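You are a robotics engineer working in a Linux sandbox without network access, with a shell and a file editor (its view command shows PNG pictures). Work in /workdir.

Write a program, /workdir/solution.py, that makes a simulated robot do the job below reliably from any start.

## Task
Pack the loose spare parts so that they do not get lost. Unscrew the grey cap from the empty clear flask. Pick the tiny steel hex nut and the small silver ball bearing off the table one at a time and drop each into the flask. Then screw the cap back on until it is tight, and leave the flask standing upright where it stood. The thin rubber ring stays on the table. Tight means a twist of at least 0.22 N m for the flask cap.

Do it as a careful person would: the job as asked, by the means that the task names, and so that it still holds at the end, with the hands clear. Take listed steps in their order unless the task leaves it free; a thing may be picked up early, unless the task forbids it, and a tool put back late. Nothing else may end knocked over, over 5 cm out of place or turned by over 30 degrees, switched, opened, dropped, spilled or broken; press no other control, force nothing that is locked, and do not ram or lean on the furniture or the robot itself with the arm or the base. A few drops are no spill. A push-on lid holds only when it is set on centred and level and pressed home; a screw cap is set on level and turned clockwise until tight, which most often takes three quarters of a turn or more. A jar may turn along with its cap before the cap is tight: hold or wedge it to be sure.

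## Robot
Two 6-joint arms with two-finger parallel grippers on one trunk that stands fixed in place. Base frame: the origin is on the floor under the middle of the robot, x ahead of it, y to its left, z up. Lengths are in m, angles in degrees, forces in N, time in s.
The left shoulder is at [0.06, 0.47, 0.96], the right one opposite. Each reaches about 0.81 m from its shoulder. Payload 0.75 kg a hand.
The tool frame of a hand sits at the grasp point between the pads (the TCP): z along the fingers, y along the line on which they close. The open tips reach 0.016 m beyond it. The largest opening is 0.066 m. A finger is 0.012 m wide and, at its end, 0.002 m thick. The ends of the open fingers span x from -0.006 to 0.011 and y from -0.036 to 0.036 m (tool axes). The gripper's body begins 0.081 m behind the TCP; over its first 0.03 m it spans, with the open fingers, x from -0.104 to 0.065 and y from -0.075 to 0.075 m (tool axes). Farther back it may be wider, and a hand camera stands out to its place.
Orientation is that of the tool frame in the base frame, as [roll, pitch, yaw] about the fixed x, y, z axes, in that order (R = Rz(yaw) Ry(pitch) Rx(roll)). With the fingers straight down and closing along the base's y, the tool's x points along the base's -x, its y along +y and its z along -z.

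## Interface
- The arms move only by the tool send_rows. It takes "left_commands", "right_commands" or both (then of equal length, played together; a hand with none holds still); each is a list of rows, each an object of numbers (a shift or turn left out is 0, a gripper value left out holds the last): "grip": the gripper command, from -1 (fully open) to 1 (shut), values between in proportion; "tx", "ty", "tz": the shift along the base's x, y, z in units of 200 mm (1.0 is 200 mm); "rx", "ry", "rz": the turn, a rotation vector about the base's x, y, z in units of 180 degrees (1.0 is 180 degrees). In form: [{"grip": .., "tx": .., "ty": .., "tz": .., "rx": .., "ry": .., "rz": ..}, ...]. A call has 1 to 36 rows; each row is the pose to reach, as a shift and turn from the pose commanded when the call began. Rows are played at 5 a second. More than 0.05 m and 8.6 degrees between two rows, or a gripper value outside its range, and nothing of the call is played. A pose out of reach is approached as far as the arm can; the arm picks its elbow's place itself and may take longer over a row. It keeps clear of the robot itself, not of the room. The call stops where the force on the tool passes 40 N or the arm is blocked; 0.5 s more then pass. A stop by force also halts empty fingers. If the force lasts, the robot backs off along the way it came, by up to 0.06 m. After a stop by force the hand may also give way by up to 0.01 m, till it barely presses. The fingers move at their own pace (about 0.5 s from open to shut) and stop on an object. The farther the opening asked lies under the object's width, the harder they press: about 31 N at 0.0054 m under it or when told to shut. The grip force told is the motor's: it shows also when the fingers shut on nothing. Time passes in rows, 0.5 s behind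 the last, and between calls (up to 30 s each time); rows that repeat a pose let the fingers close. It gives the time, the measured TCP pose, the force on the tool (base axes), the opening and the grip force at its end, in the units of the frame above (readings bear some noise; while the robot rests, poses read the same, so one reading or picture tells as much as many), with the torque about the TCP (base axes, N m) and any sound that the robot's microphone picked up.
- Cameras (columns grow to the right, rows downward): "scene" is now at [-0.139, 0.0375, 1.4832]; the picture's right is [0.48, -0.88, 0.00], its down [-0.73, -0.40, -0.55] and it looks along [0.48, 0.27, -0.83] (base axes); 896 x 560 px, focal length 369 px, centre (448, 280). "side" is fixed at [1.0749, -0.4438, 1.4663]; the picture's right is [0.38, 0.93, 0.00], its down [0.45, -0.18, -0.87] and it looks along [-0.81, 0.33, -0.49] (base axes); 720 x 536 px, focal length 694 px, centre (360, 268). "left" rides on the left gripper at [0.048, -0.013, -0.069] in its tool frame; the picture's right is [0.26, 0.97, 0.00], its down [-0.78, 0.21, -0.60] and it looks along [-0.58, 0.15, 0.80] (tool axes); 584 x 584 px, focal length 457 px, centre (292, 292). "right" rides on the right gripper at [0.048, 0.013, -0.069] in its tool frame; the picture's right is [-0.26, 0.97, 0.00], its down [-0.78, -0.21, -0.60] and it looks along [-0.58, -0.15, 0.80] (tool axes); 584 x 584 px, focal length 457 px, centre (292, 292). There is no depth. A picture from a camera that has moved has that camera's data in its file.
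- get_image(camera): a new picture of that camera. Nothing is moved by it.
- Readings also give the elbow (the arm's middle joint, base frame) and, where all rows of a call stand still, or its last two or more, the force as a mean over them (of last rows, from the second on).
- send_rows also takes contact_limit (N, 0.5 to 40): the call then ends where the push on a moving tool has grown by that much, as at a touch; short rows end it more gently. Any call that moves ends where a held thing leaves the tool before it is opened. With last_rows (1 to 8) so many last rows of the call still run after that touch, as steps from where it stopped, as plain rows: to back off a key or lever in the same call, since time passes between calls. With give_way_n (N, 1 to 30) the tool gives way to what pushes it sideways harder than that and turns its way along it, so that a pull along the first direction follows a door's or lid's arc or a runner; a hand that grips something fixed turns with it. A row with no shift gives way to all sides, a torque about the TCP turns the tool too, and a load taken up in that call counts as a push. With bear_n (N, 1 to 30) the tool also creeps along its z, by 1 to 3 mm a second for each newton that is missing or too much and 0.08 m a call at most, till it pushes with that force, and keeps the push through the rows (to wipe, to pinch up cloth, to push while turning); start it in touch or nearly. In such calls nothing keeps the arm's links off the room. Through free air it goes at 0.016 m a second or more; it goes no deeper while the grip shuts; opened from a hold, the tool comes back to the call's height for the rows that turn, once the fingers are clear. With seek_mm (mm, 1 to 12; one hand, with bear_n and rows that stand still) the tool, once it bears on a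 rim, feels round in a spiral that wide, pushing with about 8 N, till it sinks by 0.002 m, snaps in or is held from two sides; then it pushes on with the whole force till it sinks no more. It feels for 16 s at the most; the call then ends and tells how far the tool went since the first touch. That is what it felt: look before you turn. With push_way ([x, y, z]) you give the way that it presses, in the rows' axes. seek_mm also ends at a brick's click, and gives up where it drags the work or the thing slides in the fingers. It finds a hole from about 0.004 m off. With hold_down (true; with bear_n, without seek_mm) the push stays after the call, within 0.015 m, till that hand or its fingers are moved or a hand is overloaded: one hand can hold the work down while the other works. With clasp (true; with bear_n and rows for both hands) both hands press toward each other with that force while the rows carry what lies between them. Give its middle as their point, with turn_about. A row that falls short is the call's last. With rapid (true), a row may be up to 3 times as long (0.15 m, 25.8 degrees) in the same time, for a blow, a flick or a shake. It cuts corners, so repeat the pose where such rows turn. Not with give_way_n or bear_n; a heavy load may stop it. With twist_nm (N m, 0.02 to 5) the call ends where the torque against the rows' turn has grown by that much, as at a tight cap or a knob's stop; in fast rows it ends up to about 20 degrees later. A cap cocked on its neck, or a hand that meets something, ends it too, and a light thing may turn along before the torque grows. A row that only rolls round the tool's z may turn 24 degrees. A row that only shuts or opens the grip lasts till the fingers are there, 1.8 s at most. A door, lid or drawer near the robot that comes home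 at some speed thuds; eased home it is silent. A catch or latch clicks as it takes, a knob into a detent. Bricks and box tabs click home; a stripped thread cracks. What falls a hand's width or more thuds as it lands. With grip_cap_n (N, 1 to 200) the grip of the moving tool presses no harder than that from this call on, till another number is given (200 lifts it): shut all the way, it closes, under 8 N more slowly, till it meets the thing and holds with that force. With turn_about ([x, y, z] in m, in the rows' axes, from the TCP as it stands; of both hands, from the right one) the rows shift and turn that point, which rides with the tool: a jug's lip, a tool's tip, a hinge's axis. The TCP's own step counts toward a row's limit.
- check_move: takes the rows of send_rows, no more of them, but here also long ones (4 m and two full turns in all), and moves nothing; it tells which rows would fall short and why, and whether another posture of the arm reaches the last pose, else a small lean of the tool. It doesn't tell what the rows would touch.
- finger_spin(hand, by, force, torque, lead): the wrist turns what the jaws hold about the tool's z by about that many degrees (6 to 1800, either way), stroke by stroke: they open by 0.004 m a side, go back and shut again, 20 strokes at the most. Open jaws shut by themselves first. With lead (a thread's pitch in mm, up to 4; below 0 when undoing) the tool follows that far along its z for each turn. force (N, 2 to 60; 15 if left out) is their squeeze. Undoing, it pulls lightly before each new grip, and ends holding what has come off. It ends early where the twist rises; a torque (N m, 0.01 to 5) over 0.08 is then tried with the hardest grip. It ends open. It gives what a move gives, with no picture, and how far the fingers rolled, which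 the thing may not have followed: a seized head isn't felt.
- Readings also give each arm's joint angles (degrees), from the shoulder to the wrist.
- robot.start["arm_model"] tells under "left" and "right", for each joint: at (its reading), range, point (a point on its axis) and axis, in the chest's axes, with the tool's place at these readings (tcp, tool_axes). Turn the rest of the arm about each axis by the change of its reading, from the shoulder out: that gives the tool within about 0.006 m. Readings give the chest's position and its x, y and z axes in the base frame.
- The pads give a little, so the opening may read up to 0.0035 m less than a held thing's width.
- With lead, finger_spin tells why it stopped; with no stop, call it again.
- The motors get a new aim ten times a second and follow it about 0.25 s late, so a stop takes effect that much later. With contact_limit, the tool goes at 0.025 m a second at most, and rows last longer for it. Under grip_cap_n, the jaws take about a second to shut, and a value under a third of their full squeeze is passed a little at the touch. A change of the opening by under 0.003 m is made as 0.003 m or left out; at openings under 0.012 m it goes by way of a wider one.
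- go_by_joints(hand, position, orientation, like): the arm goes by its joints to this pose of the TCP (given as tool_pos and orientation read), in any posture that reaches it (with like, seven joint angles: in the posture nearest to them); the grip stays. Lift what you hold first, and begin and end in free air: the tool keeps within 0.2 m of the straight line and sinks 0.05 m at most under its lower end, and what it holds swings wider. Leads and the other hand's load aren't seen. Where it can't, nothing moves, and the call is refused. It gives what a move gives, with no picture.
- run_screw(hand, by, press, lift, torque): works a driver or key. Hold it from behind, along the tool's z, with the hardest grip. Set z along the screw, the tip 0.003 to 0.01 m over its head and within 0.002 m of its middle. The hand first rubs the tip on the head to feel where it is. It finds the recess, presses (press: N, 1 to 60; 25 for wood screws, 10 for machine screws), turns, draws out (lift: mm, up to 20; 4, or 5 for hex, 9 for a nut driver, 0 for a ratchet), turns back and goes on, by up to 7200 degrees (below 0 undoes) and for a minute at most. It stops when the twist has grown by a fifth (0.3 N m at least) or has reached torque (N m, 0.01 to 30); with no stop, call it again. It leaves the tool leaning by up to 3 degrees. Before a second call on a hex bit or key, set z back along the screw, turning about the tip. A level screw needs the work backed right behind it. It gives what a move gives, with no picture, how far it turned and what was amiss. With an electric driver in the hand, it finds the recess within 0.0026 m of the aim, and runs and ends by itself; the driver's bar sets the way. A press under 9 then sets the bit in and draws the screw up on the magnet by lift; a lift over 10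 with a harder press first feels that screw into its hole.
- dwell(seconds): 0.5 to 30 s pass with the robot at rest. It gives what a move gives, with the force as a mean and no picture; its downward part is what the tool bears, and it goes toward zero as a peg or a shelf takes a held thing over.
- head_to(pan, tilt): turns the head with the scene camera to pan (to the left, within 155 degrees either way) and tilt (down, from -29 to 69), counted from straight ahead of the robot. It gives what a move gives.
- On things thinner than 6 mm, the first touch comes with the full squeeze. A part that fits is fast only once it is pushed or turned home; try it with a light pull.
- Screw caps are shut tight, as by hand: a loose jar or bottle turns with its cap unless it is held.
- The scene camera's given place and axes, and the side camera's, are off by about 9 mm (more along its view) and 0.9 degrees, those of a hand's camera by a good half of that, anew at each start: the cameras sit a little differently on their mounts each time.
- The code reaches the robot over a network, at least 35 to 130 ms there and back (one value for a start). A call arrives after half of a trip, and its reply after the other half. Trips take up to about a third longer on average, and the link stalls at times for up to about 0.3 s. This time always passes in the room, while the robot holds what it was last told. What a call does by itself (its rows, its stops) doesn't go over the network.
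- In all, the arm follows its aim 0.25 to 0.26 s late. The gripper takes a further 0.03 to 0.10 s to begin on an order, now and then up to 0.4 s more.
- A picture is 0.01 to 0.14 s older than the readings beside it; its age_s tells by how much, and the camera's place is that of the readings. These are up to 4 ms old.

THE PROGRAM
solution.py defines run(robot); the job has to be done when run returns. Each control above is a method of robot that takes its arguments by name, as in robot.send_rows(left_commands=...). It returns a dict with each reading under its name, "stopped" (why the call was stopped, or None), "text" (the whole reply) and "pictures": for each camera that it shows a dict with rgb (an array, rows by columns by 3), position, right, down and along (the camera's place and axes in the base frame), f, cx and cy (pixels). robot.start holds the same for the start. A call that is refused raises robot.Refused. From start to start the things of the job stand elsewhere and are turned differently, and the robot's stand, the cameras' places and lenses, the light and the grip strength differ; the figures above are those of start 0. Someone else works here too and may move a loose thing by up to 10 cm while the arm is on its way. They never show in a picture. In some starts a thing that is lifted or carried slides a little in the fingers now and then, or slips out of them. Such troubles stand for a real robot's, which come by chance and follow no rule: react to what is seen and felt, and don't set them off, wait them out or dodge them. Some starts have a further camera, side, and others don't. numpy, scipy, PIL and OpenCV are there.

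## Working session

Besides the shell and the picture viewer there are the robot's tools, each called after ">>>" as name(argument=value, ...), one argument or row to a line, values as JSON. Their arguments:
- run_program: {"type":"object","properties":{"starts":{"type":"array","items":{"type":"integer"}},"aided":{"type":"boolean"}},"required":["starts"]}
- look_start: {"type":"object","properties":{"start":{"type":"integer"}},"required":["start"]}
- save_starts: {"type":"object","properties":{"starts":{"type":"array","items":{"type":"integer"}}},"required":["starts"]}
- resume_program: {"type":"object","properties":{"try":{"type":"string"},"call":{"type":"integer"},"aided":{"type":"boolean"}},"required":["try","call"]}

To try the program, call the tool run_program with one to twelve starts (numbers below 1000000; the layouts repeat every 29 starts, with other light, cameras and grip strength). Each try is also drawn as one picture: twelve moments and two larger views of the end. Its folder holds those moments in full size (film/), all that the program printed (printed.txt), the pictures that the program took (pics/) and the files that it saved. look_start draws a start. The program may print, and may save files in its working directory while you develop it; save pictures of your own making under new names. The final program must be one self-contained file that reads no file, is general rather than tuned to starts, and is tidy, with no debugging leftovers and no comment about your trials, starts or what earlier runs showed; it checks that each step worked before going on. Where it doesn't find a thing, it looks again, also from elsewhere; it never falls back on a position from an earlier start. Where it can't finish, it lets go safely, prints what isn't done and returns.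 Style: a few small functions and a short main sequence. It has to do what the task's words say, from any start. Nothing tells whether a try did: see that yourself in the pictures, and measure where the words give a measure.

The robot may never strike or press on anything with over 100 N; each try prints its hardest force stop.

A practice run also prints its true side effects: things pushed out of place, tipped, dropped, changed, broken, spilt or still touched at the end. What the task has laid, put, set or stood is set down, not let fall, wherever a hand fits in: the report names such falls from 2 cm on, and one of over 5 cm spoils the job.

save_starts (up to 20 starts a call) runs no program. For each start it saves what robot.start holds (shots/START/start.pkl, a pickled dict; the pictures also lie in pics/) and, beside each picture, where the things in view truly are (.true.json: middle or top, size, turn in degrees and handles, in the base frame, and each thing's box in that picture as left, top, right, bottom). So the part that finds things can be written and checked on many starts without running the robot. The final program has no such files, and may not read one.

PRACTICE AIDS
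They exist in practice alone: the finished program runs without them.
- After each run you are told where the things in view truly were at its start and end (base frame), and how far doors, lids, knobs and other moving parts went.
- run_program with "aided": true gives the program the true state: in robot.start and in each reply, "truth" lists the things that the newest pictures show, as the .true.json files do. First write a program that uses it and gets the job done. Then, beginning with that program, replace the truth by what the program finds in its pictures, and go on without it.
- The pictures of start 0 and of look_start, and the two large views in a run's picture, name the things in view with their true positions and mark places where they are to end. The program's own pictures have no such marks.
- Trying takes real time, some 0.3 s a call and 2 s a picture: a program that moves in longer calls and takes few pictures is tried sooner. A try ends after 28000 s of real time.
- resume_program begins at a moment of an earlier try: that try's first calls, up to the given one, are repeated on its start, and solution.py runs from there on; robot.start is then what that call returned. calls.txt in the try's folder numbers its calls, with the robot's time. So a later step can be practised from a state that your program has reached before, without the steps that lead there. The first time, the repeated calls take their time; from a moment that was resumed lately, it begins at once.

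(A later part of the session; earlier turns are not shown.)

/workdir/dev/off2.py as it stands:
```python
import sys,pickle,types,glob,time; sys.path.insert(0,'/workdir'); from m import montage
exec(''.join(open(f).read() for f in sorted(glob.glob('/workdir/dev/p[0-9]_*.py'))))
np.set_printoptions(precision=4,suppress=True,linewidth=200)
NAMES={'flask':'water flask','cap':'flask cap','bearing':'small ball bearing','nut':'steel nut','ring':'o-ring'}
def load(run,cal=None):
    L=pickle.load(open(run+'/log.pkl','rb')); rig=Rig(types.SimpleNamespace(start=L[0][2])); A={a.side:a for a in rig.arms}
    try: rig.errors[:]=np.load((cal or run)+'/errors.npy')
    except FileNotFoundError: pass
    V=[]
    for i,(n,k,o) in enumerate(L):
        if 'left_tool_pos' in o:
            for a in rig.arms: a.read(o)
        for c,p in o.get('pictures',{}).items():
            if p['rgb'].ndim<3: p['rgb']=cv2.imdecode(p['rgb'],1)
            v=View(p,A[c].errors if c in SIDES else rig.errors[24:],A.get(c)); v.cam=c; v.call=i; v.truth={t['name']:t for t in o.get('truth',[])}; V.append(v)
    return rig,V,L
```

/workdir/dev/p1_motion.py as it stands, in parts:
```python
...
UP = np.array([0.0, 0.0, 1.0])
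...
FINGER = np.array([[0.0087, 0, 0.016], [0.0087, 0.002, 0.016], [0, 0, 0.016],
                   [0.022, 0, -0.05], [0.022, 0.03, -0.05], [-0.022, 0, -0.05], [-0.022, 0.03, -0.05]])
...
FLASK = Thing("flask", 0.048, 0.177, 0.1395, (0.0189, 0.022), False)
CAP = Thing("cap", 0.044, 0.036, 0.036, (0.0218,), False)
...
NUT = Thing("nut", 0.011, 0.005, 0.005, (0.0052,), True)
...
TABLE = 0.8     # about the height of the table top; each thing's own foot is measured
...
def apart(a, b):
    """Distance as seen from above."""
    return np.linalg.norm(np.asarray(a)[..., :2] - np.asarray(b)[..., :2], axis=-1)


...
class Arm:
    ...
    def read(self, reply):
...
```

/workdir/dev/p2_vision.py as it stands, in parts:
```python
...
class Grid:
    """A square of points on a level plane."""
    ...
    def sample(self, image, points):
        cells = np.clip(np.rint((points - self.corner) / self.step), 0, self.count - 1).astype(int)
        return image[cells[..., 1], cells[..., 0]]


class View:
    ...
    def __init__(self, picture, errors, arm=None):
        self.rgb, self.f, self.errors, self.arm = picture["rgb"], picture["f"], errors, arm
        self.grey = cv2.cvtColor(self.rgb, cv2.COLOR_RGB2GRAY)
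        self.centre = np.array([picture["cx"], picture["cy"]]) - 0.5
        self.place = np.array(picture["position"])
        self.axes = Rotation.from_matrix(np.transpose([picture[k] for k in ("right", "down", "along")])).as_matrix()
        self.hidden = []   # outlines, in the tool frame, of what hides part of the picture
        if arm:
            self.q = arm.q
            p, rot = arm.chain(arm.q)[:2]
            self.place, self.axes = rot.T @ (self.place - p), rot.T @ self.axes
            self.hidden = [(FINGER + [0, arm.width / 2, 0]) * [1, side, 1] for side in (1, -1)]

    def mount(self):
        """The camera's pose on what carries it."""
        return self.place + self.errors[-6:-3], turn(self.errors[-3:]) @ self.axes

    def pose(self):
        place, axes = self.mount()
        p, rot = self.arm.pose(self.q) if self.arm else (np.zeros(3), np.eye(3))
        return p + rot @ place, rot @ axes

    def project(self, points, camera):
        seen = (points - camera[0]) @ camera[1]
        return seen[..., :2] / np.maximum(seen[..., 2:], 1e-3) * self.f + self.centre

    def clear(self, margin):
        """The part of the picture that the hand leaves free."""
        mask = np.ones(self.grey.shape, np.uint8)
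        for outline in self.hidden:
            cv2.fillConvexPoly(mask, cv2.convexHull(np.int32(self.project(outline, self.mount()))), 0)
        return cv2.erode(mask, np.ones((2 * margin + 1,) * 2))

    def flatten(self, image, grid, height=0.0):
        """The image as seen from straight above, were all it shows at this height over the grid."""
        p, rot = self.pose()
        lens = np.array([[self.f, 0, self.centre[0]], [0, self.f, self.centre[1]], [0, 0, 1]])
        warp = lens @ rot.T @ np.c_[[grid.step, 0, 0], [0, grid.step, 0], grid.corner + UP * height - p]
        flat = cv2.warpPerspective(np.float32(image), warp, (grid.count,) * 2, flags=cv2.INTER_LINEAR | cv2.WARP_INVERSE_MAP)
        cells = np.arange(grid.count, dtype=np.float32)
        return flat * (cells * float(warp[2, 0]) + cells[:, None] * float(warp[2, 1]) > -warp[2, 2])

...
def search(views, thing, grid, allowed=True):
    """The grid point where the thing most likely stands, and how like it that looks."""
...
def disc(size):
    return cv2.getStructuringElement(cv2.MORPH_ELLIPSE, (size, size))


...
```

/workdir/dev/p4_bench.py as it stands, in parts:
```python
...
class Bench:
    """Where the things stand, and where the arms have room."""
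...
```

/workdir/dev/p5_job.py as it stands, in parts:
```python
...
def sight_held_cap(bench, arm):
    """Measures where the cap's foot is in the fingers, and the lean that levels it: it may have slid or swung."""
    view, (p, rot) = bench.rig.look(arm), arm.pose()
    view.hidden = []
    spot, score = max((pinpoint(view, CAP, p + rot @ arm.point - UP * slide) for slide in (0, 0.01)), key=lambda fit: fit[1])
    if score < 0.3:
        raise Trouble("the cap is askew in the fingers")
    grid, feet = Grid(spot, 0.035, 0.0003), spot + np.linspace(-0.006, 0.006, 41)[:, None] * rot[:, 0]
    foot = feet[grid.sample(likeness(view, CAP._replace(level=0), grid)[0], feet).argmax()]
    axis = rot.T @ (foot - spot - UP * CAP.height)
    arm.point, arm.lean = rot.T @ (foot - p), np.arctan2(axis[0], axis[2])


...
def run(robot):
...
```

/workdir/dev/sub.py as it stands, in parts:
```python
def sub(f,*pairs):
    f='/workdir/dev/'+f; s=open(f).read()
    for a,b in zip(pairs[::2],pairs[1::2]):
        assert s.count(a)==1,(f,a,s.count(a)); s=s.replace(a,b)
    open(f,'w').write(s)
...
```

```bash
cd /workdir/dev; cd ..; python3 - <<'E'
import subprocess
print(subprocess.run('cd /workdir && python3 -c "import sys; sys.path.insert(0,\'dev\'); exec(open(\'dev/t17.py\').read())"',shell=True,capture_output=True,text=True).stdout.replace('  ',' '))
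E
```

```text
0 [0.466 0.112] r d 0.71 [0.36 0.11] carry 0.11 dh 0.65 dw 0.47 cap [0.505 0.37 ] 0.0 n l [30. 0. 0. 0.] [51, 67, 54] 0.046 b l [0. 0. 0. 0.] [104, 67, 54] 0.032
1 [ 0.361 -0.082] l d 0.63 [ 0.35 -0.1 ] carry 0.02 dh 0.64 dw 0.47 cap [ 0.355 -0.285] 0.0 n r [0. 0. 0. 0.] [76, 67, 53] 0.047 b l [ 0. 0. 40. 0.] [67, 63, 82] 0.075
2 [0.486 0.02 ] r d 0.65 [0.32 0.08] carry 0.18 dh 0.61 dw 0.47 cap [0.37 0.335] 0.0 n r [30. 0. 30. 0.] [57, 60, 72] 0.050 b l [0. 0. 0. 0.] [88, 67, 54] 0.033
3 [0.305 0.009] l d 0.52 [ 0.32 -0.08] carry 0.09 dh 0.61 dw 0.47 cap [ 0.32 -0.32] 0.0 n r [ 0. -30.  0.  0.] [95, 67, 54] 0.043 b l [ 0. 0. 30. 0.] [94, 60, 72] 0.061
4 [0.263 0.017] r d 0.53 [0.32 0.08] carry 0.08 dh 0.61 dw 0.47 cap [0.435 0.205] 0.0 n r [ 0. 0. 30. 0.] [98, 60, 72] 0.074 b l [ 0. 30. 0. 0.] [125, 67, 54] 0.057
5 [ 0.604 -0.107] r d 0.65 [0.37 0.12] carry 0.33 dh 0.67 dw 0.47 cap [0.37 0.28] 0.0 n r [30. 0. 40. 0.] [58, 51, 73] 0.050 b l [10. 0. 0. 0.] [62, 68, 54] 0.039
6 [0.421 0.093] r d 0.67 [0.355 0.105] carry 0.07 dh 0.65 dw 0.47 cap [0.37 0.345] 0.0 n r [10. 0. 40. 0.] [47, 60, 80] 0.073 b l [0. 0. 0. 0.] [85, 67, 54] 0.035
7 [ 0.488 -0.111] l d 0.72 [ 0.38 -0.13] carry 0.11 dh 0.68 dw 0.47 cap [ 0.41 -0.285] 0.0 n r [10. 0. 0. 0.] [70, 68, 55] 0.071 b l [ 0. 30. 50. 0.] [60, 62, 87] 0.039
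8 [0.352 0.183] r d 0.72 [0.34 0.15] carry 0.04 dh 0.68 dw 0.43 cap [0.37 0.325] 0.0 n r [20. 0. 50. 0.] [64, 61, 87] 0.064 b l [0. 0. 0. 0.] [79, 81, 70] 0.050
9 [0.287 0.209] r d 0.72 [0.32 0.155] carry 0.06 dh 0.68 dw 0.41 cap [0.51 0.37] 0.0 n r [10. 0. 50. 0.] [58, 63, 88] 0.073 b l [0. 0. 0. 0.] [117, 86, 75] 0.040
10 [ 0.31 -0.063] l d 0.59 [ 0.32 -0.155] carry 0.09 dh 0.68 dw 0.41 cap [ 0.445 -0.255] 0.0 n r [ 0. 30. 0. 0.] [72, 86, 75] 0.025 b l [10. 0. 50. 0.] [72, 63, 88] 0.052
11 [ 0.525 -0.066] l d 0.71 [ 0.38 -0.13] carry 0.16 dh 0.68 dw 0.47 cap [ 0.45 -0.275] 0.0 n r [10. 0. 0. 0.] [53, 68, 55] 0.073 b l [20. 0. 50. 0.] [55, 62, 87] 0.065
12 [0.359 0.021] l d 0.54 [ 0.32 -0.08] carry 0.11 dh 0.61 dw 0.47 cap [ 0.42 -0.205] 0.0 n r [20. 0. 0. 0.] [58, 67, 54] 0.036 b l [ 0. 0. 30. 0.] [88, 60, 72] 0.075
13 [ 0.265 -0.089] l d 0.60 [ 0.335 -0.09 ] carry 0.07 dh 0.62 dw 0.47 cap [ 0.445 -0.22 ] 0.0 n r [ 10. -30.  0.  0.] [125, 67, 54] 0.033 b r [0. 0. 0. 0.] [69, 67, 54] 0.043
14 [0.411 0.133] r d 0.70 [0.375 0.13 ] carry 0.04 dh 0.68 dw 0.46 cap [0.37 0.37] 0.0 n r [20. 0. 50. 0.] [62, 62, 88] 0.064 b l [0. 0. 0. 0.] [88, 69, 56] 0.031
15 [0.327 0.024] r d 0.56 [0.32 0.08] carry 0.06 dh 0.61 dw 0.47 cap [0.37 0.305] 0.0 n r [10. 0. 30. 0.] [66, 60, 72] 0.073 b l [0. 0. 0. 0.] [76, 67, 54] 0.073
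16 [ 0.337 -0.004] l d 0.55 [ 0.32 -0.08] carry 0.08 dh 0.61 dw 0.47 cap [ 0.37 -0.265] 0.0 n r [ 0. -30.  0.  0.] [72, 67, 54] 0.032 b l [ 0. 30. 30. 0.] [89, 60, 72] 0.056
17 [ 0.41 -0.027] l d 0.61 [ 0.335 -0.09 ] carry 0.10 dh 0.62 dw 0.47 cap [ 0.365 -0.275] 0.0 n r [0. 0. 0. 0.] [72, 67, 54] 0.046 b l [ 0. 0. 30. 0.] [111, 53, 66] 0.075
18 [0.301 0.095] r d 0.61 [0.32 0.095] carry 0.02 dh 0.62 dw 0.46 cap [0.5  0.345] 0.0 n r [20. 0. 30. 0.] [48, 54, 67] 0.064 b l [0. 0. 0. 0.] [111, 72, 59] 0.054
19 [0.45 0.058] r d 0.66 [0.32 0.08] carry 0.13 dh 0.61 dw 0.47 cap [0.48 0.295] 0.0 n r [40. 0. 30. 0.] [62, 60, 72] 0.034 b l [ 0. 60. 0. 0.] [102, 67, 54] 0.028
20 [ 0.515 -0.11 ] l d 0.74 [ 0.38 -0.13] carry 0.14 dh 0.68 dw 0.47 cap [ 0.46 -0.27] 0.0 n r [30. 0. 0. 0.] [57, 68, 55] 0.050 b l [10. 0. 50. 0.] [69, 62, 87] 0.074
21 [0.468 0.218] l d 0.48 [ 0.32 -0.08] carry 0.33 dh 0.61 dw 0.47 cap [ 0.42 -0.205] 0.0 n r [30. 0. 0. 0.] [60, 67, 54] 0.050 b l [ 0. 0. 30. 0.] [106, 60, 72] 0.075
22 [0.521 0.021] r d 0.67 [0.38 0.13] carry 0.18 dh 0.68 dw 0.47 cap [0.38 0.29] 0.0 n r [ 0. 0. 50. 0.] [67, 61, 87] 0.037 b l [10. 0. 0. 0.] [58, 68, 55] 0.037
23 [0.502 0.016] r d 0.66 [0.34 0.095] carry 0.18 dh 0.63 dw 0.47 cap [0.37 0.255] 0.0 n r [30. 0. 30. 0.] [54, 49, 64] 0.050 b l [0. 0. 0. 0.] [62, 68, 54] 0.051
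24 [0.413 0.053] l d 0.55 [ 0.32 -0.08] carry 0.16 dh 0.61 dw 0.47 cap [ 0.39 -0.225] 0.0 n r [10. 0. 0. 0.] [64, 67, 54] 0.073 b l [ 0. 0. 30. 0.] [83, 60, 72] 0.075
25 [0.494 0.162] l d 0.53 [ 0.335 -0.09 ] carry 0.30 dh 0.62 dw 0.47 cap [ 0.375 -0.245] 0.0 n r [30. 0. 0. 0.] [55, 67, 54] 0.050 b l [ 0. 0. 30. 0.] [109, 53, 66] 0.075
26 [ 0.495 -0.039] l d 0.67 [ 0.38 -0.13] carry 0.15 dh 0.68 dw 0.47 cap [ 0.445 -0.275] 0.0 n r [10. 0. 0. 0.] [56, 68, 55] 0.073 b l [ 0. 0. 50. 0.] [81, 62, 87] 0.075
27 [ 0.345 -0.059] l d 0.60 [ 0.355 -0.105] carry 0.05 dh 0.65 dw 0.47 cap [ 0.335 -0.305] 0.0 n r [0. 0. 0. 0.] [85, 67, 54] 0.034 b l [ 0. 60. 40. 0.] [76, 61, 80] 0.034
28 [ 0.428 -0.012] l d 0.61 [ 0.355 -0.105] carry 0.12 dh 0.65 dw 0.47 cap [ 0.395 -0.26 ] 0.0 n r [10. 0. 0. 0.] [53, 67, 54] 0.052 b l [ 0. 0. 40. 0.] [62, 61, 80] 0.075
```

```bash
cd /workdir; cat > dev/t24.py <<'E'
import pickle,sys,numpy as np,glob
np.set_printoptions(precision=3,suppress=True,linewidth=200)
for run in sys.argv[1:]:
    try: L=pickle.load(open('runs/'+run+'/log.pkl','rb'))
    except Exception as e: print(run,e); continue
    last={}; print('##',run)
    for i,(n,k,o) in enumerate(L):
        for t in o.get('truth',[]):
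            c=np.array(t['centre']); nm=t['name']
            if nm in last and np.linalg.norm(c-last[nm][1])>0.008 and c[2]<0.89 and last[nm][1][2]<0.89: print('  ',nm,'calls',last[nm][0],i,last[nm][1],'->',c,'tilt',t.get('tilt'))
            last[nm]=(i,c)
E
python3 dev/t24.py 016_start1 016_start2 016_start3 016_start5 019_start2 019_start5 019_start7 019_start10 019_start19 019_start21 | cut -c1-150
```

```text
## 016_start1
   flask cap calls 63 64 [ 0.389 -0.324  0.841] -> [ 0.389 -0.321  0.819] tilt 4
   steel nut calls 76 77 [ 0.476 -0.187  0.803] -> [ 0.476 -0.186  0.833] tilt 0
   small ball bearing calls 96 97 [0.439 0.104 0.804] -> [0.437 0.107 0.826] tilt 1
   steel nut calls 103 104 [ 0.354 -0.106  0.806] -> [ 0.365 -0.115  0.806] tilt 0
   flask cap calls 120 121 [ 0.389 -0.323  0.818] -> [ 0.387 -0.324  0.843] tilt 1
   water flask calls 144 145 [ 0.353 -0.109  0.887] -> [ 0.346 -0.099  0.887] tilt 2
   small ball bearing calls 144 145 [ 0.348 -0.105  0.808] -> [ 0.344 -0.092  0.809] tilt 2
   steel nut calls 144 145 [ 0.365 -0.116  0.807] -> [ 0.35  -0.111  0.807] tilt 2
   small ball bearing calls 154 155 [ 0.343 -0.09   0.809] -> [ 0.341 -0.084  0.828] tilt 2
   steel nut calls 154 155 [ 0.348 -0.11   0.807] -> [ 0.346 -0.104  0.825] tilt 2
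   small ball bearing calls 155 156 [ 0.341 -0.084  0.828] -> [ 0.349 -0.054  0.829] tilt 2
   steel nut calls 155 156 [ 0.346 -0.104  0.825] -> [ 0.354 -0.073  0.827] tilt 2
   small ball bearing calls 156 157 [ 0.349 -0.054  0.829] -> [ 0.347 -0.055  0.813] tilt 2
   steel nut calls 156 157 [ 0.354 -0.073  0.827] -> [ 0.352 -0.074  0.81 ] tilt 2
   small ball bearing calls 205 206 [ 0.348 -0.056  0.808] -> [ 0.347 -0.057  0.82 ] tilt 1
   steel nut calls 205 206 [ 0.353 -0.075  0.807] -> [ 0.353 -0.076  0.819] tilt 1
   small ball bearing calls 206 207 [ 0.347 -0.057  0.82 ] -> [ 0.359 -0.08   0.824] tilt 0
   steel nut calls 206 207 [ 0.353 -0.076  0.819] -> [ 0.364 -0.099  0.822] tilt 0
   small ball bearing calls 207 208 [ 0.359 -0.08   0.824] -> [ 0.359 -0.083  0.808] tilt 1
   steel nut calls 207 208 [ 0.364 -0.099  0.822] -> [ 0.365 -0.103  0.807] tilt 1
## 016_start2
   flask cap calls 64 65 [ 0.397 -0.269  0.85 ] -> [ 0.395 -0.269  0.818] tilt 1
   steel nut calls 238 239 [ 0.618 -0.104  0.797] -> [ 0.626 -0.101  0.797] tilt 3
   small ball bearing calls 285 286 [0.42  0.176 0.804] -> [0.42  0.181 0.825] tilt 0
   steel nut calls 336 337 [ 0.619 -0.107  0.797] -> [ 0.617 -0.096  0.797] tilt 3
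   flask cap calls 352 353 [ 0.395 -0.269  0.818] -> [ 0.394 -0.27   0.846] tilt 1
   small ball bearing calls 379 380 [ 0.354 -0.107  0.808] -> [ 0.354 -0.107  0.824] tilt 1
   small ball bearing calls 380 381 [ 0.354 -0.107  0.824] -> [0.482 0.03  0.833] tilt 0
   small ball bearing calls 381 382 [0.482 0.03  0.833] -> [0.481 0.029 0.814] tilt 0
## 016_start3
   flask cap calls 65 66 [ 0.342 -0.315  0.881] -> [ 0.333 -0.32   0.847] tilt 1
   flask cap calls 66 67 [ 0.333 -0.32   0.847] -> [ 0.336 -0.32   0.818] tilt 1
   steel nut calls 82 83 [ 0.419 -0.21   0.803] -> [ 0.419 -0.21   0.831] tilt 0
   small ball bearing calls 101 102 [0.32  0.11  0.804] -> [0.32  0.11  0.832] tilt 0
   small ball bearing calls 105 106 [0.392 0.151 0.835] -> [0.39  0.152 0.805] tilt 0
   small ball bearing calls 155 156 [0.39  0.151 0.804] -> [0.391 0.151 0.832] tilt 1
   small ball bearing calls 159 160 [0.39  0.154 0.833] -> [0.389 0.151 0.804] tilt 0
   small ball bearing calls 207 208 [0.388 0.15  0.804] -> [0.388 0.15  0.828] tilt 0
   small ball bearing calls 211 212 [0.39  0.152 0.835] -> [0.391 0.15  0.804] tilt 1
   small ball bearing calls 261 262 [0.391 0.15  0.804] -> [0.39  0.152 0.83 ] tilt 0
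   small ball bearing calls 265 266 [0.392 0.149 0.835] -> [0.392 0.151 0.804] tilt 0
   small ball bearing calls 316 317 [0.392 0.151 0.804] -> [0.393 0.149 0.832] tilt 0
   small ball bearing calls 320 321 [0.391 0.149 0.837] -> [0.392 0.151 0.804] tilt 0
   flask cap calls 380 381 [ 0.337 -0.319  0.819] -> [ 0.336 -0.318  0.849] tilt 1
   steel nut calls 405 406 [ 0.34  -0.098  0.807] -> [ 0.339 -0.097  0.825] tilt 0
   steel nut calls 406 407 [ 0.339 -0.097  0.825] -> [0.303 0.009 0.83 ] tilt 1
   steel nut calls 407 408 [0.303 0.009 0.83 ] -> [0.302 0.009 0.812] tilt 1
## 016_start5
   flask cap calls 62 63 [0.461 0.283 0.846] -> [0.46  0.278 0.818] tilt 0
   steel nut calls 75 76 [ 0.659 -0.202  0.803] -> [ 0.662 -0.201  0.835] tilt 3
   steel nut calls 81 82 [ 0.439 -0.215  0.832] -> [ 0.438 -0.214  0.803] tilt 3
   steel nut calls 129 130 [ 0.437 -0.213  0.803] -> [ 0.439 -0.216  0.83 ] tilt 0
   steel nut calls 135 136 [ 0.436 -0.219  0.833] -> [ 0.437 -0.217  0.803] tilt 0
   steel nut calls 181 182 [ 0.44  -0.215  0.803] -> [ 0.44  -0.216  0.83 ] tilt 0
   steel nut calls 187 188 [ 0.437 -0.213  0.834] -> [ 0.441 -0.215  0.803] tilt 0
   steel nut calls 229 230 [ 0.441 -0.215  0.802] -> [ 0.461 -0.166  0.802] tilt 0
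   steel nut calls 281 282 [ 0.458 -0.161  0.803] -> [ 0.46  -0.163  0.832] tilt 1
   steel nut calls 287 288 [ 0.435 -0.217  0.834] -> [ 0.437 -0.217  0.803] tilt 1
   small ball bearing calls 333 334 [0.512 0.11  0.804] -> [0.514 0.109 0.83 ] tilt 1
   flask cap calls 358 359 [0.46  0.278 0.818] -> [0.46  0.278 0.843] tilt 0
   small ball bearing calls 384 385 [0.394 0.132 0.818] -> [0.395 0.133 0.837] tilt 91
   small ball bearing calls 385 386 [0.395 0.133 0.837] -> [ 0.598 -0.114  0.843] tilt 90
   small ball bearing calls 386 387 [ 0.598 -0.114  0.843] -> [ 0.6   -0.116  0.82 ] tilt 90
## 019_start2
   flask cap calls 69 70 [0.5   0.323 0.854] -> [0.496 0.322 0.818] tilt 0
   steel nut calls 85 86 [ 0.616 -0.118  0.803] -> [ 0.617 -0.117  0.834] tilt 0
   small ball bearing calls 107 108 [0.422 0.177 0.804] -> [0.422 0.178 0.828] tilt 1
   steel nut calls 117 118 [0.329 0.097 0.806] -> [0.332 0.075 0.806] tilt 0
   flask cap calls 143 144 [0.496 0.322 0.819] -> [0.495 0.322 0.848] tilt 0
   small ball bearing calls 175 176 [0.328 0.091 0.818] -> [0.327 0.089 0.829] tilt 89
   steel nut calls 175 176 [0.331 0.077 0.807] -> [0.33  0.075 0.818] tilt 1
   small ball bearing calls 176 177 [0.327 0.089 0.829] -> [0.493 0.015 0.833] tilt 88
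   steel nut calls 176 177 [0.33  0.075 0.818] -> [0.485 0.003 0.822] tilt 1
   small ball bearing calls 177 178 [0.493 0.015 0.833] -> [0.49  0.019 0.818] tilt 89
   steel nut calls 177 178 [0.485 0.003 0.822] -> [0.484 0.006 0.807] tilt 1
## 019_start5
   flask cap calls 68 69 [0.459 0.281 0.852] -> [0.461 0.279 0.818] tilt 0
   steel nut calls 84 85 [ 0.66  -0.2    0.803] -> [ 0.661 -0.2    0.833] tilt 0
   small ball bearing calls 106 107 [0.513 0.112 0.804] -> [0.513 0.112 0.825] tilt 0
   steel nut calls 114 115 [0.394 0.128 0.809] -> [0.397 0.15  0.806] tilt 0
   flask cap calls 139 140 [0.46  0.28  0.818] -> [0.459 0.28  0.845] tilt 0
   small ball bearing calls 183 184 [0.396 0.14  0.811] -> [0.395 0.138 0.826] tilt 14
   steel nut calls 183 184 [0.398 0.151 0.807] -> [0.398 0.149 0.821] tilt 0
   small ball bearing calls 184 185 [0.395 0.138 0.826] -> [ 0.605 -0.111  0.829] tilt 15
   steel nut calls 184 185 [0.398 0.149 0.821] -> [ 0.612 -0.102  0.824] tilt 0
   small ball bearing calls 185 186 [ 0.605 -0.111  0.829] -> [ 0.606 -0.11   0.813] tilt 15
   steel nut calls 185 186 [ 0.612 -0.102  0.824] -> [ 0.613 -0.102  0.808] tilt 1
## 019_start7
   flask cap calls 68 69 [ 0.438 -0.316  0.849] -> [ 0.438 -0.317  0.818] tilt 0
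   steel nut calls 83 84 [ 0.55  -0.204  0.803] -> [ 0.552 -0.203  0.83 ] tilt 0
   small ball bearing calls 106 107 [0.342 0.005 0.804] -> [0.342 0.008 0.828] tilt 1
   steel nut calls 115 116 [ 0.386 -0.143  0.806] -> [ 0.371 -0.142  0.806] tilt 0
   flask cap calls 138 139 [ 0.439 -0.319  0.819] -> [ 0.438 -0.319  0.848] tilt 0
   small ball bearing calls 174 175 [ 0.383 -0.143  0.811] -> [ 0.383 -0.143  0.829] tilt 15
   steel nut calls 174 175 [ 0.373 -0.139  0.807] -> [ 0.373 -0.14   0.824] tilt 0
   small ball bearing calls 175 176 [ 0.383 -0.143  0.829] -> [ 0.481 -0.108  0.831] tilt 15
   steel nut calls 175 176 [ 0.373 -0.14   0.824] -> [ 0.47  -0.106  0.826] tilt 0
   small ball bearing calls 176 177 [ 0.481 -0.108  0.831] -> [ 0.482 -0.108  0.811] tilt 15
   steel nut calls 176 177 [ 0.47  -0.106  0.826] -> [ 0.472 -0.106  0.807] tilt 0
## 019_start10
   flask cap calls 68 69 [ 0.399 -0.307  0.85 ] -> [ 0.399 -0.307  0.818] tilt 0
   steel nut calls 84 85 [ 0.404 -0.085  0.803] -> [ 0.403 -0.083  0.826] tilt 1
   steel nut calls 85 86 [ 0.403 -0.083  0.826] -> [ 0.432 -0.116  0.802] tilt 0
   steel nut calls 138 139 [ 0.436 -0.116  0.802] -> [ 0.433 -0.116  0.826] tilt 1
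   small ball bearing calls 159 160 [0.35  0.002 0.804] -> [0.35  0.003 0.832] tilt 0
   steel nut calls 167 168 [ 0.347 -0.157  0.809] -> [ 0.355 -0.157  0.81 ] tilt 66
   flask cap calls 191 192 [ 0.399 -0.308  0.818] -> [ 0.398 -0.309  0.845] tilt 0
   small ball bearing calls 222 223 [ 0.336 -0.155  0.808] -> [ 0.334 -0.152  0.816] tilt 1
   small ball bearing calls 223 224 [ 0.334 -0.152  0.816] -> [ 0.299 -0.064  0.827] tilt 1
   steel nut calls 223 224 [ 0.355 -0.149  0.814] -> [ 0.319 -0.061  0.825] tilt 1
   small ball bearing calls 224 225 [ 0.299 -0.064  0.827] -> [ 0.303 -0.062  0.809] tilt 1
   steel nut calls 224 225 [ 0.319 -0.061  0.825] -> [ 0.323 -0.059  0.807] tilt 1
## 019_start19
   flask cap calls 69 70 [ 0.441 -0.282  0.848] -> [ 0.44  -0.28   0.818] tilt 1
   steel nut calls 86 87 [ 0.614 -0.078  0.803] -> [ 0.613 -0.081  0.825] tilt 1
   small ball bearing calls 109 110 [0.365 0.184 0.804] -> [0.365 0.183 0.83 ] tilt 0
   small ball bearing calls 130 131 [ 0.384 -0.127  0.818] -> [ 0.385 -0.124  0.831] tilt 90
   steel nut calls 130 131 [ 0.372 -0.137  0.807] -> [ 0.372 -0.134  0.82 ] tilt 0
   small ball bearing calls 132 133 [ 0.382 -0.12   0.832] -> [ 0.383 -0.12   0.818] tilt 89
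   steel nut calls 132 133 [ 0.37  -0.13   0.821] -> [ 0.371 -0.13   0.807] tilt 1
   flask cap calls 147 148 [ 0.441 -0.281  0.819] -> [ 0.437 -0.282  0.845] tilt 1
   small ball bearing calls 227 228 [ 0.384 -0.12   0.818] -> [ 0.384 -0.12   0.841] tilt 90
   steel nut calls 227 228 [ 0.372 -0.13   0.807] -> [ 0.371 -0.13   0.829] tilt 1
   small ball bearing calls 228 229 [ 0.384 -0.12   0.841] -> [0.448 0.065 0.847] tilt 91
   steel nut calls 228 229 [ 0.371 -0.13   0.829] -> [0.435 0.049 0.836] tilt 1
   small ball bearing calls 229 230 [0.448 0.065 0.847] -> [0.449 0.065 0.83 ] tilt 90
   steel nut calls 229 230 [0.435 0.049 0.836] -> [0.437 0.049 0.819] tilt 0
   small ball bearing calls 230 231 [0.449 0.065 0.83 ] -> [0.449 0.065 0.818] tilt 90
   steel nut calls 230 231 [0.437 0.049 0.819] -> [0.437 0.049 0.806] tilt 0
## 019_start21
   flask cap calls 69 70 [ 0.453 -0.272  0.848] -> [ 0.452 -0.272  0.819] tilt 2
   steel nut calls 88 89 [ 0.568 -0.062  0.802] -> [ 0.567 -0.062  0.827] tilt 1
   steel nut calls 105 106 [ 0.477 -0.258  0.816] -> [ 0.476 -0.259  0.803] tilt 2
   small ball bearing calls 202 203 [0.395 0.249 0.804] -> [0.394 0.25  0.829] tilt 1
   flask cap calls 237 238 [ 0.443 -0.277  0.818] -> [ 0.441 -0.278  0.845] tilt 1
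   small ball bearing calls 276 277 [ 0.385 -0.132  0.818] -> [ 0.385 -0.133  0.836] tilt 90
   small ball bearing calls 277 278 [ 0.385 -0.133  0.836] -> [0.468 0.214 0.843] tilt 90
   small ball bearing calls 278 279 [0.468 0.214 0.843] -> [0.463 0.218 0.824] tilt 90
   small ball bearing calls 279 280 [0.463 0.218 0.824] -> [0.475 0.218 0.808] tilt 180
```

```bash
cd /workdir; awk '$1>=76 && $1<=92' runs/019_start10/printed.txt | cut -c1-220; python3 - <<'E'
import pickle
L=pickle.load(open('/workdir/runs/019_start10/log.pkl','rb'))
for i in (85,86): print(i,[l for l in L[i][2]['text'].split('\n') if l.startswith(('time','left_tool','left_gr','left_or','stop','heard'))])
L=pickle.load(open('/workdir/runs/016_start5/log.pkl','rb'))
for i in range(226,233): print(i,L[i][0],[l for l in L[i][2].get('text','').split('\n') if l.startswith(('time','right_tool','right_gr','stopp','heard'))],[t['centre'] for t in L[i][2].get('truth',[]) if t['name']=='steel nut'])
E
awk '$1>=222 && $1<=236' runs/016_start5/printed.txt | cut -c1-220
```

```text
77   pin l nut [ 0.3993 -0.0848  0.8024] 0.59 off [-1.7  2.2  2.4] tilt 0
77   askew 29
77 plan nut left [40. -1.]
78   line [-0.8 -0.2 -0. ] l [ 0.3892 -0.0693  0.8358] w 0.0299 F [-7.8 14.9  4.4] tw -0.04 q7 -4
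79   pin l nut [ 0.4015 -0.0875  0.8006] 0.49 off [ 0.5 -0.5  0.6] tilt 0
80   settle [-0.9 -0.4  0.7]
81   line [ 0.7 -0.5  6.4] l [ 0.4011 -0.0861  0.8213] w 0.0299 F [-12.8  16.2   7.1] tw -0.06 q7 -5
82   grip 0.014 l [ 0.4044 -0.085   0.8216] w 0.0140 F [-9.  15.1  7.3] tw -0.03 q7 -3
83   grip 0.008 l [ 0.4035 -0.0856  0.8217] w 0.0097 F [-9.1 13.4  5.1] tw 0.09 q7 -5
84   grip 0.000 l [ 0.404  -0.0855  0.8213] w 0.0090 F [-4.2 11.2  6.1] tw -0.05 q7 -5
85   line [-1.9  1.5 -6.1] l [ 0.4021 -0.084   0.8452] w 0.0090 F [ 1.3 -1.  -8.7] tw -0.04 q7 -5
85 plan nut left [50.  0.]
86   STOP stopped in row 6 (left hand): the held thing left the tool; the commanded pose is now the measured one
86    heard: thud
86 !! TROUBLE the left arm was stopped in row 6 (left hand): the held thing left the tool; the commanded pose is now the measured one
86 ==recover
86 ==withdraw left
87   grip 0.030 l [ 0.4071 -0.0908  1.0135] w 0.0299 F [ 3.9 -4.   1.1] tw -0.08 q7 -5
88   line [-1.1 -0.2 -5.2] l [ 0.3895 -0.0632  1.0317] w 0.0299 F [  9.  -15.4  -2.2] tw -0.02 q7 -6
89 ==withdraw right
90   grip 0.066 r [ 0.2769 -0.4722  1.1432] w 0.0659 F [-1.2 -0.1 -2.1] tw 0.00 q7 -1
85 ['time: 176.5', 'left_tool_pos: [0.4009, -0.0894, 0.8449]', 'left_orientation: [177.8, 41.4, 117.3]', 'left_grip_width: 0.009', 'left_grasp_force: 33.3']
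86 ['time: 179.0', 'left_tool_pos: [0.4059, -0.0962, 1.0143]', 'left_orientation: [175.9, 55.8, 115.8]', 'left_grip_width: 0.0', 'left_grasp_force: 25.9', 'heard: thud', 'stopped in row 6 (left hand): the held thing left the tool; the commanded pose is now the measured one']
226 get_image [] [[0.441, -0.215, 0.802]]
227 send_rows ['time: 441.1', 'right_tool_pos: [0.2732, -0.4699, 1.1343]', 'right_grip_width: 0.0659', 'right_grasp_force: 0.0'] [[0.441, -0.215, 0.802]]
228 send_rows ['time: 454.9', 'right_tool_pos: [0.4438, -0.2154, 0.9345]', 'right_grip_width: 0.03', 'right_grasp_force: 0.0'] [[0.441, -0.215, 0.802]]
229 get_image [] [[0.441, -0.215, 0.802]]
230 send_rows ['time: 457.7', 'right_tool_pos: [0.443, -0.2162, 0.8381]', 'right_grip_width: 0.03', 'right_grasp_force: 0.0'] [[0.461, -0.166, 0.802]]
231 get_image [] [[0.461, -0.166, 0.802]]
232 send_rows ['time: 459.5', 'right_tool_pos: [0.4427, -0.2165, 0.8376]', 'right_grip_width: 0.03', 'right_grasp_force: 0.1'] [[0.461, -0.166, 0.802]]
227 search cap [0.5656 0.384  0.941 ] 0.20 off [105.6 106.  141. ] tilt 0
227 search flask [0.3904 0.144  0.8   ] 0.50 off [1.4 6.  0. ] tilt 0
227 search cap [0.46   0.2832 0.8   ] 0.79 off [0.  5.2 0. ] tilt 0
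227 search bearing [0.5128 0.1164 0.8   ] 0.68 off [0.8 3.4 0. ] tilt 0
227 search nut [ 0.4444 -0.2136  0.8   ] 0.32 off [3.4 1.4 0. ] tilt 0
227 search ring [ 0.6808 -0.2964  0.8   ] 0.39 off [3.8 3.6 0. ] tilt 0
227 ==pack nut
227 plan nut right [0. 0.]
229   pin r nut [ 0.4458 -0.2134  0.7995] 0.48 off [ 4.8  1.6 -0.5] tilt 0
230   line [-2.3  0.3 -1.6] r [ 0.4481 -0.21    0.8369] w 0.0300 F [2.3 1.8 6.1] tw 0.04 q7 2
231   pin r nut [ 0.3847 -0.2764  0.7981] 0.00 off [ -76.3 -110.4   -1.9] tilt 0
231 !! TROUBLE the nut is not where it was
231 ==recover
231 ==withdraw left
232   grip 0.066 l [0.2706 0.4813 1.1381] w 0.0659 F [2.7 0.3 0.7] tw -0.02 q7 -0
233 ==withdraw right
234   grip 0.030 r [ 0.4475 -0.2107  0.8357] w 0.0300 F [-0.4 -0.1  4.2] tw 0.02 q7 2
235   line [-0.8 -0.9 -1.4] r [ 0.447  -0.2114  0.8743] w 0.0300 F [-0.5 -0.3 -8.4] tw 0.04 q7 2
```

```bash
cd /workdir; cat > dev/t25.py <<'E'
exec(open('dev/off2.py').read())
for run in sys.argv[1:]:
    rig,V,L=load('runs/'+run); S,margin,stored=pickle.load(open('runs/'+run+'/states.pkl','rb'))
    b=Bench(rig); b.margin=margin
    heads=[i for i,(n,k,o) in enumerate(L) if n=='head_to']
    for h in heads:
        views=[v for v in V if h<v.call<=h+36]
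        T={}; [T.update(v.truth) for v in views]
        grid=Grid([0.55,0,TABLE],0.42,0.0012); allowed=b.grid.sample(cv2.dilate(margin,disc(9)),grid.points)>0
        out=[]
        for n in 'small ball bearing','o-ring':
            if n in T: allowed=allowed&(apart(grid.points,np.array(T[n]['centre']))>0.02)
        for k in range(3):
            spot,score=search(views,NUT,grid,allowed); allowed=allowed&(apart(grid.points,spot)>0.015)
            near=min(T,key=lambda n:apart(spot,np.array(T[n]['centre'])))
            out.append('%.3f %s %.0f'%(score,near[-7:],1e3*apart(spot,np.array(T[near]['centre']))))
        print(run,h,len(views),out,flush=True)
E
python3 dev/t25.py 019_start21 019_start10 019_start19 019_start2 019_start5 019_start7
```

```text
019_start21 5 17 ['0.332 eel nut 8', '0.019 eel nut 142', '0.018 eel nut 306']
019_start21 110 17 ['0.048 eel nut 8', '0.042 r flask 108', '0.037 bearing 92']
019_start21 158 17 ['0.102 eel nut 7', '0.028 bearing 124', '0.022 bearing 89']
019_start10 5 17 ['0.256 eel nut 1', '0.033 rts bin 376', '0.028 bearing 420']
019_start10 92 17 ['0.222 eel nut 1', '0.040 bearing 179', '0.021 ew tray 352']
019_start19 5 17 ['0.249 eel nut 6', '0.040 bearing 252', '0.037 bearing 253']
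019_start19 245 17 ['0.075 eel nut 121', '0.053 bearing 100', '0.032 bearing 109']
019_start2 5 17 ['0.208 eel nut 11', '0.030 bearing 198', '0.016 o-ring 151']
019_start5 5 17 ['0.274 eel nut 4', '0.048 bearing 55', '0.032 bearing 143']
019_start7 5 17 ['0.199 eel nut 5', '0.031 o-ring 142', '0.027 bearing 446']
```

```bash
cd /workdir; cat dev/sub.py; python3 - <<'E'
exec(open('dev/sub.py').read())
sub('dev/p2_vision.py','''        self.hidden = []   # outlines, in the tool frame, of what hides part of the picture
''','''        self.fingers, self.things = [], []   # outlines that hide part of the picture, in the tool's and the base's frame
''','''            self.hidden = [(FINGER''','''            self.fingers = [(FINGER''',
'''        """The part of the picture that the hand leaves free."""
        mask = np.ones(self.grey.shape, np.uint8)
        for outline in self.hidden:
            cv2.fillConvexPoly(mask, cv2.convexHull(np.int32(self.project(outline, self.mount()))), 0)
''','''        """The part of the picture that is not hidden."""
        mask = np.ones(self.grey.shape, np.uint8)
        for outlines, camera in (self.fingers, self.mount()), (self.things, self.pose()):
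            for outline in outlines:
                cv2.fillConvexPoly(mask, cv2.convexHull(np.int32(self.project(outline, camera))), 0)
''','''    def flatten(self''','''    def overlook(self, thing, spot):
        """Leaves out of account what the thing at this spot covers."""
        angles = np.linspace(0, 2 * np.pi, 12)
        foot = spot + thing.width / 2 * np.c_[np.cos(angles), np.sin(angles), 0 * angles]
        self.things.append(np.r_[foot, foot + UP * thing.height])

    def flatten(self''')
sub('dev/p5_job.py','view.hidden = []','view.fingers = []')
E
cat > dev/t25.py <<'E'
exec(open('dev/off2.py').read())
for run in sys.argv[1:]:
    rig,V,L=load('runs/'+run); S,margin,stored=pickle.load(open('runs/'+run+'/states.pkl','rb'))
    b=Bench(rig); b.margin=margin
    heads=[i for i,(n,k,o) in enumerate(L) if n=='head_to']
    for h in heads:
      views=[v for v in V if h<v.call<=h+36]
      T={}; [T.update(v.truth) for v in views]; spots=S[min(k for k in S if k>h+36)]['spots']
      for hide in (CAP,),(CAP,FLASK):
        for v in views:
            v.things=[]
            for t in hide: v.overlook(t,spots[t.name])
        grid=Grid([0.55,0,TABLE],0.42,0.0012); allowed=b.grid.sample(cv2.dilate(margin,disc(9)),grid.points)>0
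        out=[]
        for n in 'small ball bearing','o-ring':
            if n in T: allowed=allowed&(apart(grid.points,np.array(T[n]['centre']))>0.02)
        for k in range(2):
            spot,score=search(views,NUT,grid,allowed); allowed=allowed&(apart(grid.points,spot)>0.015)
            near=min(T,key=lambda n:apart(spot,np.array(T[n]['centre'])))
            out.append('%.3f %s %.0f'%(score,near[-7:],1e3*apart(spot,np.array(T[near]['centre']))))
        print(run,h,len(hide),out,flush=True)
E
python3 dev/t25.py 019_start21 019_start10 019_start19 019_start2 019_start5 019_start7
```

```text
def sub(f,*pairs):
    f='/workdir/dev/'+f; s=open(f).read()
    for a,b in zip(pairs[::2],pairs[1::2]):
        assert s.count(a)==1,(f,a,s.count(a)); s=s.replace(a,b)
    open(f,'w').write(s)
def between(f,a,b,new):
    f='/workdir/dev/'+f; s=open(f).read(); i=s.index(a); j=s.index(b,i) if b else len(s)
    open(f,'w').write(s[:i]+new+s[j:])Traceback (most recent call last):
  File "<stdin>", line 2, in <module>
  File "<string>", line 2, in sub
FileNotFoundError: [Errno 2] No such file or directory: '/workdir/dev/dev/p2_vision.py'
Traceback (most recent call last):
  File "/workdir/dev/t25.py", line 12, in <module>
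    for t in hide: v.overlook(t,spots[t.name])
                   ^^^^^^^^^^
AttributeError: 'View' object has no attribute 'overlook'
```

```bash
cd /workdir; python3 - <<'E'
exec(open('dev/sub.py').read())
sub('p2_vision.py','''        self.hidden = []   # outlines, in the tool frame, of what hides part of the picture
''','''        self.fingers, self.things = [], []   # outlines that hide part of the picture, in the tool's and the base's frame
''','''            self.hidden = [(FINGER''','''            self.fingers = [(FINGER''',
'''        """The part of the picture that the hand leaves free."""
        mask = np.ones(self.grey.shape, np.uint8)
        for outline in self.hidden:
            cv2.fillConvexPoly(mask, cv2.convexHull(np.int32(self.project(outline, self.mount()))), 0)
''','''        """The part of the picture that is not hidden."""
        mask = np.ones(self.grey.shape, np.uint8)
        for outlines, camera in (self.fingers, self.mount()), (self.things, self.pose()):
            for outline in outlines:
                cv2.fillConvexPoly(mask, cv2.convexHull(np.int32(self.project(outline, camera))), 0)
''','''    def flatten(self''','''    def overlook(self, thing, spot):
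        """Leaves out of account what the thing at this spot covers."""
        angles = np.linspace(0, 2 * np.pi, 12)
        foot = spot + thing.width / 2 * np.c_[np.cos(angles), np.sin(angles), 0 * angles]
        self.things.append(np.r_[foot, foot + UP * thing.height])

    def flatten(self''')
sub('p5_job.py','view.hidden = []','view.fingers = []')
E
python3 dev/t25.py 019_start21 019_start10 019_start19 019_start2 019_start5 019_start7
```

```text
019_start21 5 1 ['0.332 eel nut 8', '0.019 eel nut 142']
019_start21 5 2 ['0.332 eel nut 8', '0.067 r flask 45']
019_start21 110 1 ['0.080 eel nut 10', '0.042 r flask 108']
019_start21 110 2 ['0.044 r flask 87', '0.042 r flask 108']
019_start21 158 1 ['0.292 eel nut 6', '0.032 ask cap 41']
019_start21 158 2 ['0.322 eel nut 6', '0.032 ask cap 41']
019_start10 5 1 ['0.314 eel nut 1', '0.033 rts bin 376']
019_start10 5 2 ['0.317 eel nut 1', '0.033 rts bin 376']
019_start10 92 1 ['0.222 eel nut 1', '0.040 bearing 179']
019_start10 92 2 ['0.296 eel nut 1', '0.044 eel nut 66']
019_start19 5 1 ['0.249 eel nut 6', '0.040 bearing 252']
019_start19 5 2 ['0.249 eel nut 6', '0.040 bearing 252']
019_start19 245 1 ['0.075 eel nut 121', '0.053 bearing 100']
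019_start19 245 2 ['0.077 bearing 100', '0.075 eel nut 121']
019_start2 5 1 ['0.208 eel nut 11', '0.030 bearing 198']
019_start2 5 2 ['0.208 eel nut 11', '0.030 bearing 198']
019_start5 5 1 ['0.274 eel nut 4', '0.048 bearing 55']
019_start5 5 2 ['0.278 eel nut 5', '0.048 bearing 55']
019_start7 5 1 ['0.260 eel nut 4', '0.031 o-ring 142']
019_start7 5 2 ['0.297 eel nut 4', '0.031 o-ring 142']
```

```bash
cd /workdir; for r in 019_start2 019_start5 019_start7 019_start10 019_start19 019_start21; do echo $r; sed -n '/==close_flask/,/  tight/p' runs/$r/printed.txt | grep -E "roll|grip 0.000" | awk '{ if ($2=="roll") printf "%s%s:%s ", ($3=="True"?"*":""), $NF, $(NF-2); else printf "| " }'; echo; done
```

```text
019_start2
| | | 109:-0.07 57:-0.06 5:-0.05 -46:-0.13 -96:-0.31 -99:-0.40 -102:-0.42 -105:-0.48 
019_start5
| | | 112:-0.14 110:-0.13 107:-0.06 55:-0.09 4:-0.08 -48:-0.06 *-98:0.25 -99:-0.38 -101:-0.45 -104:-0.49 
019_start7
| | | -108:-0.07 -56:-0.08 -5:-0.06 47:-0.13 49:-0.12 52:-0.09 55:-0.08 *101:0.25 102:-0.41 105:-0.31 107:-0.39 
019_start10
| | | -107:-0.05 -55:-0.02 -4:-0.05 48:-0.09 98:-0.36 101:-0.36 104:-0.46 
019_start19
| | | -106:-0.08 -55:-0.13 -52:-0.11 -49:-0.14 -46:-0.10 -43:-0.13 -40:-0.10 -37:-0.12 -34:-0.09 -31:-0.12 -28:-0.10 -25:-0.09 -22:-0.10 -20:-0.12 -17:-0.10 -14:-0.12 -11:-0.09 -8:-0.12 -6:-0.14 -2:-0.10 1:-0.15 4:-0.11 6:-0.13 10:-0.13 13:-0.13 16:-0.18 18:-0.15 21:-0.14 24:-0.13 27:-0.09 30:-0.15 33:-0.10 36:-0.12 39:-0.15 42:-0.13 45:-0.15 47:-0.13 50:-0.12 53:-0.15 57:-0.12 60:-0.11 63:-0.09 66:-0.12 68:-0.13 71:-0.15 74:-0.13 77:-0.08 *105:0.16 105:-0.45 108:-0.48 
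019_start21
| | | -107:-0.13 -104:-0.08 -52:-0.05 -1:-0.05 51:-0.08 *101:0.00 103:-0.36 106:-0.44 108:-0.44 
```

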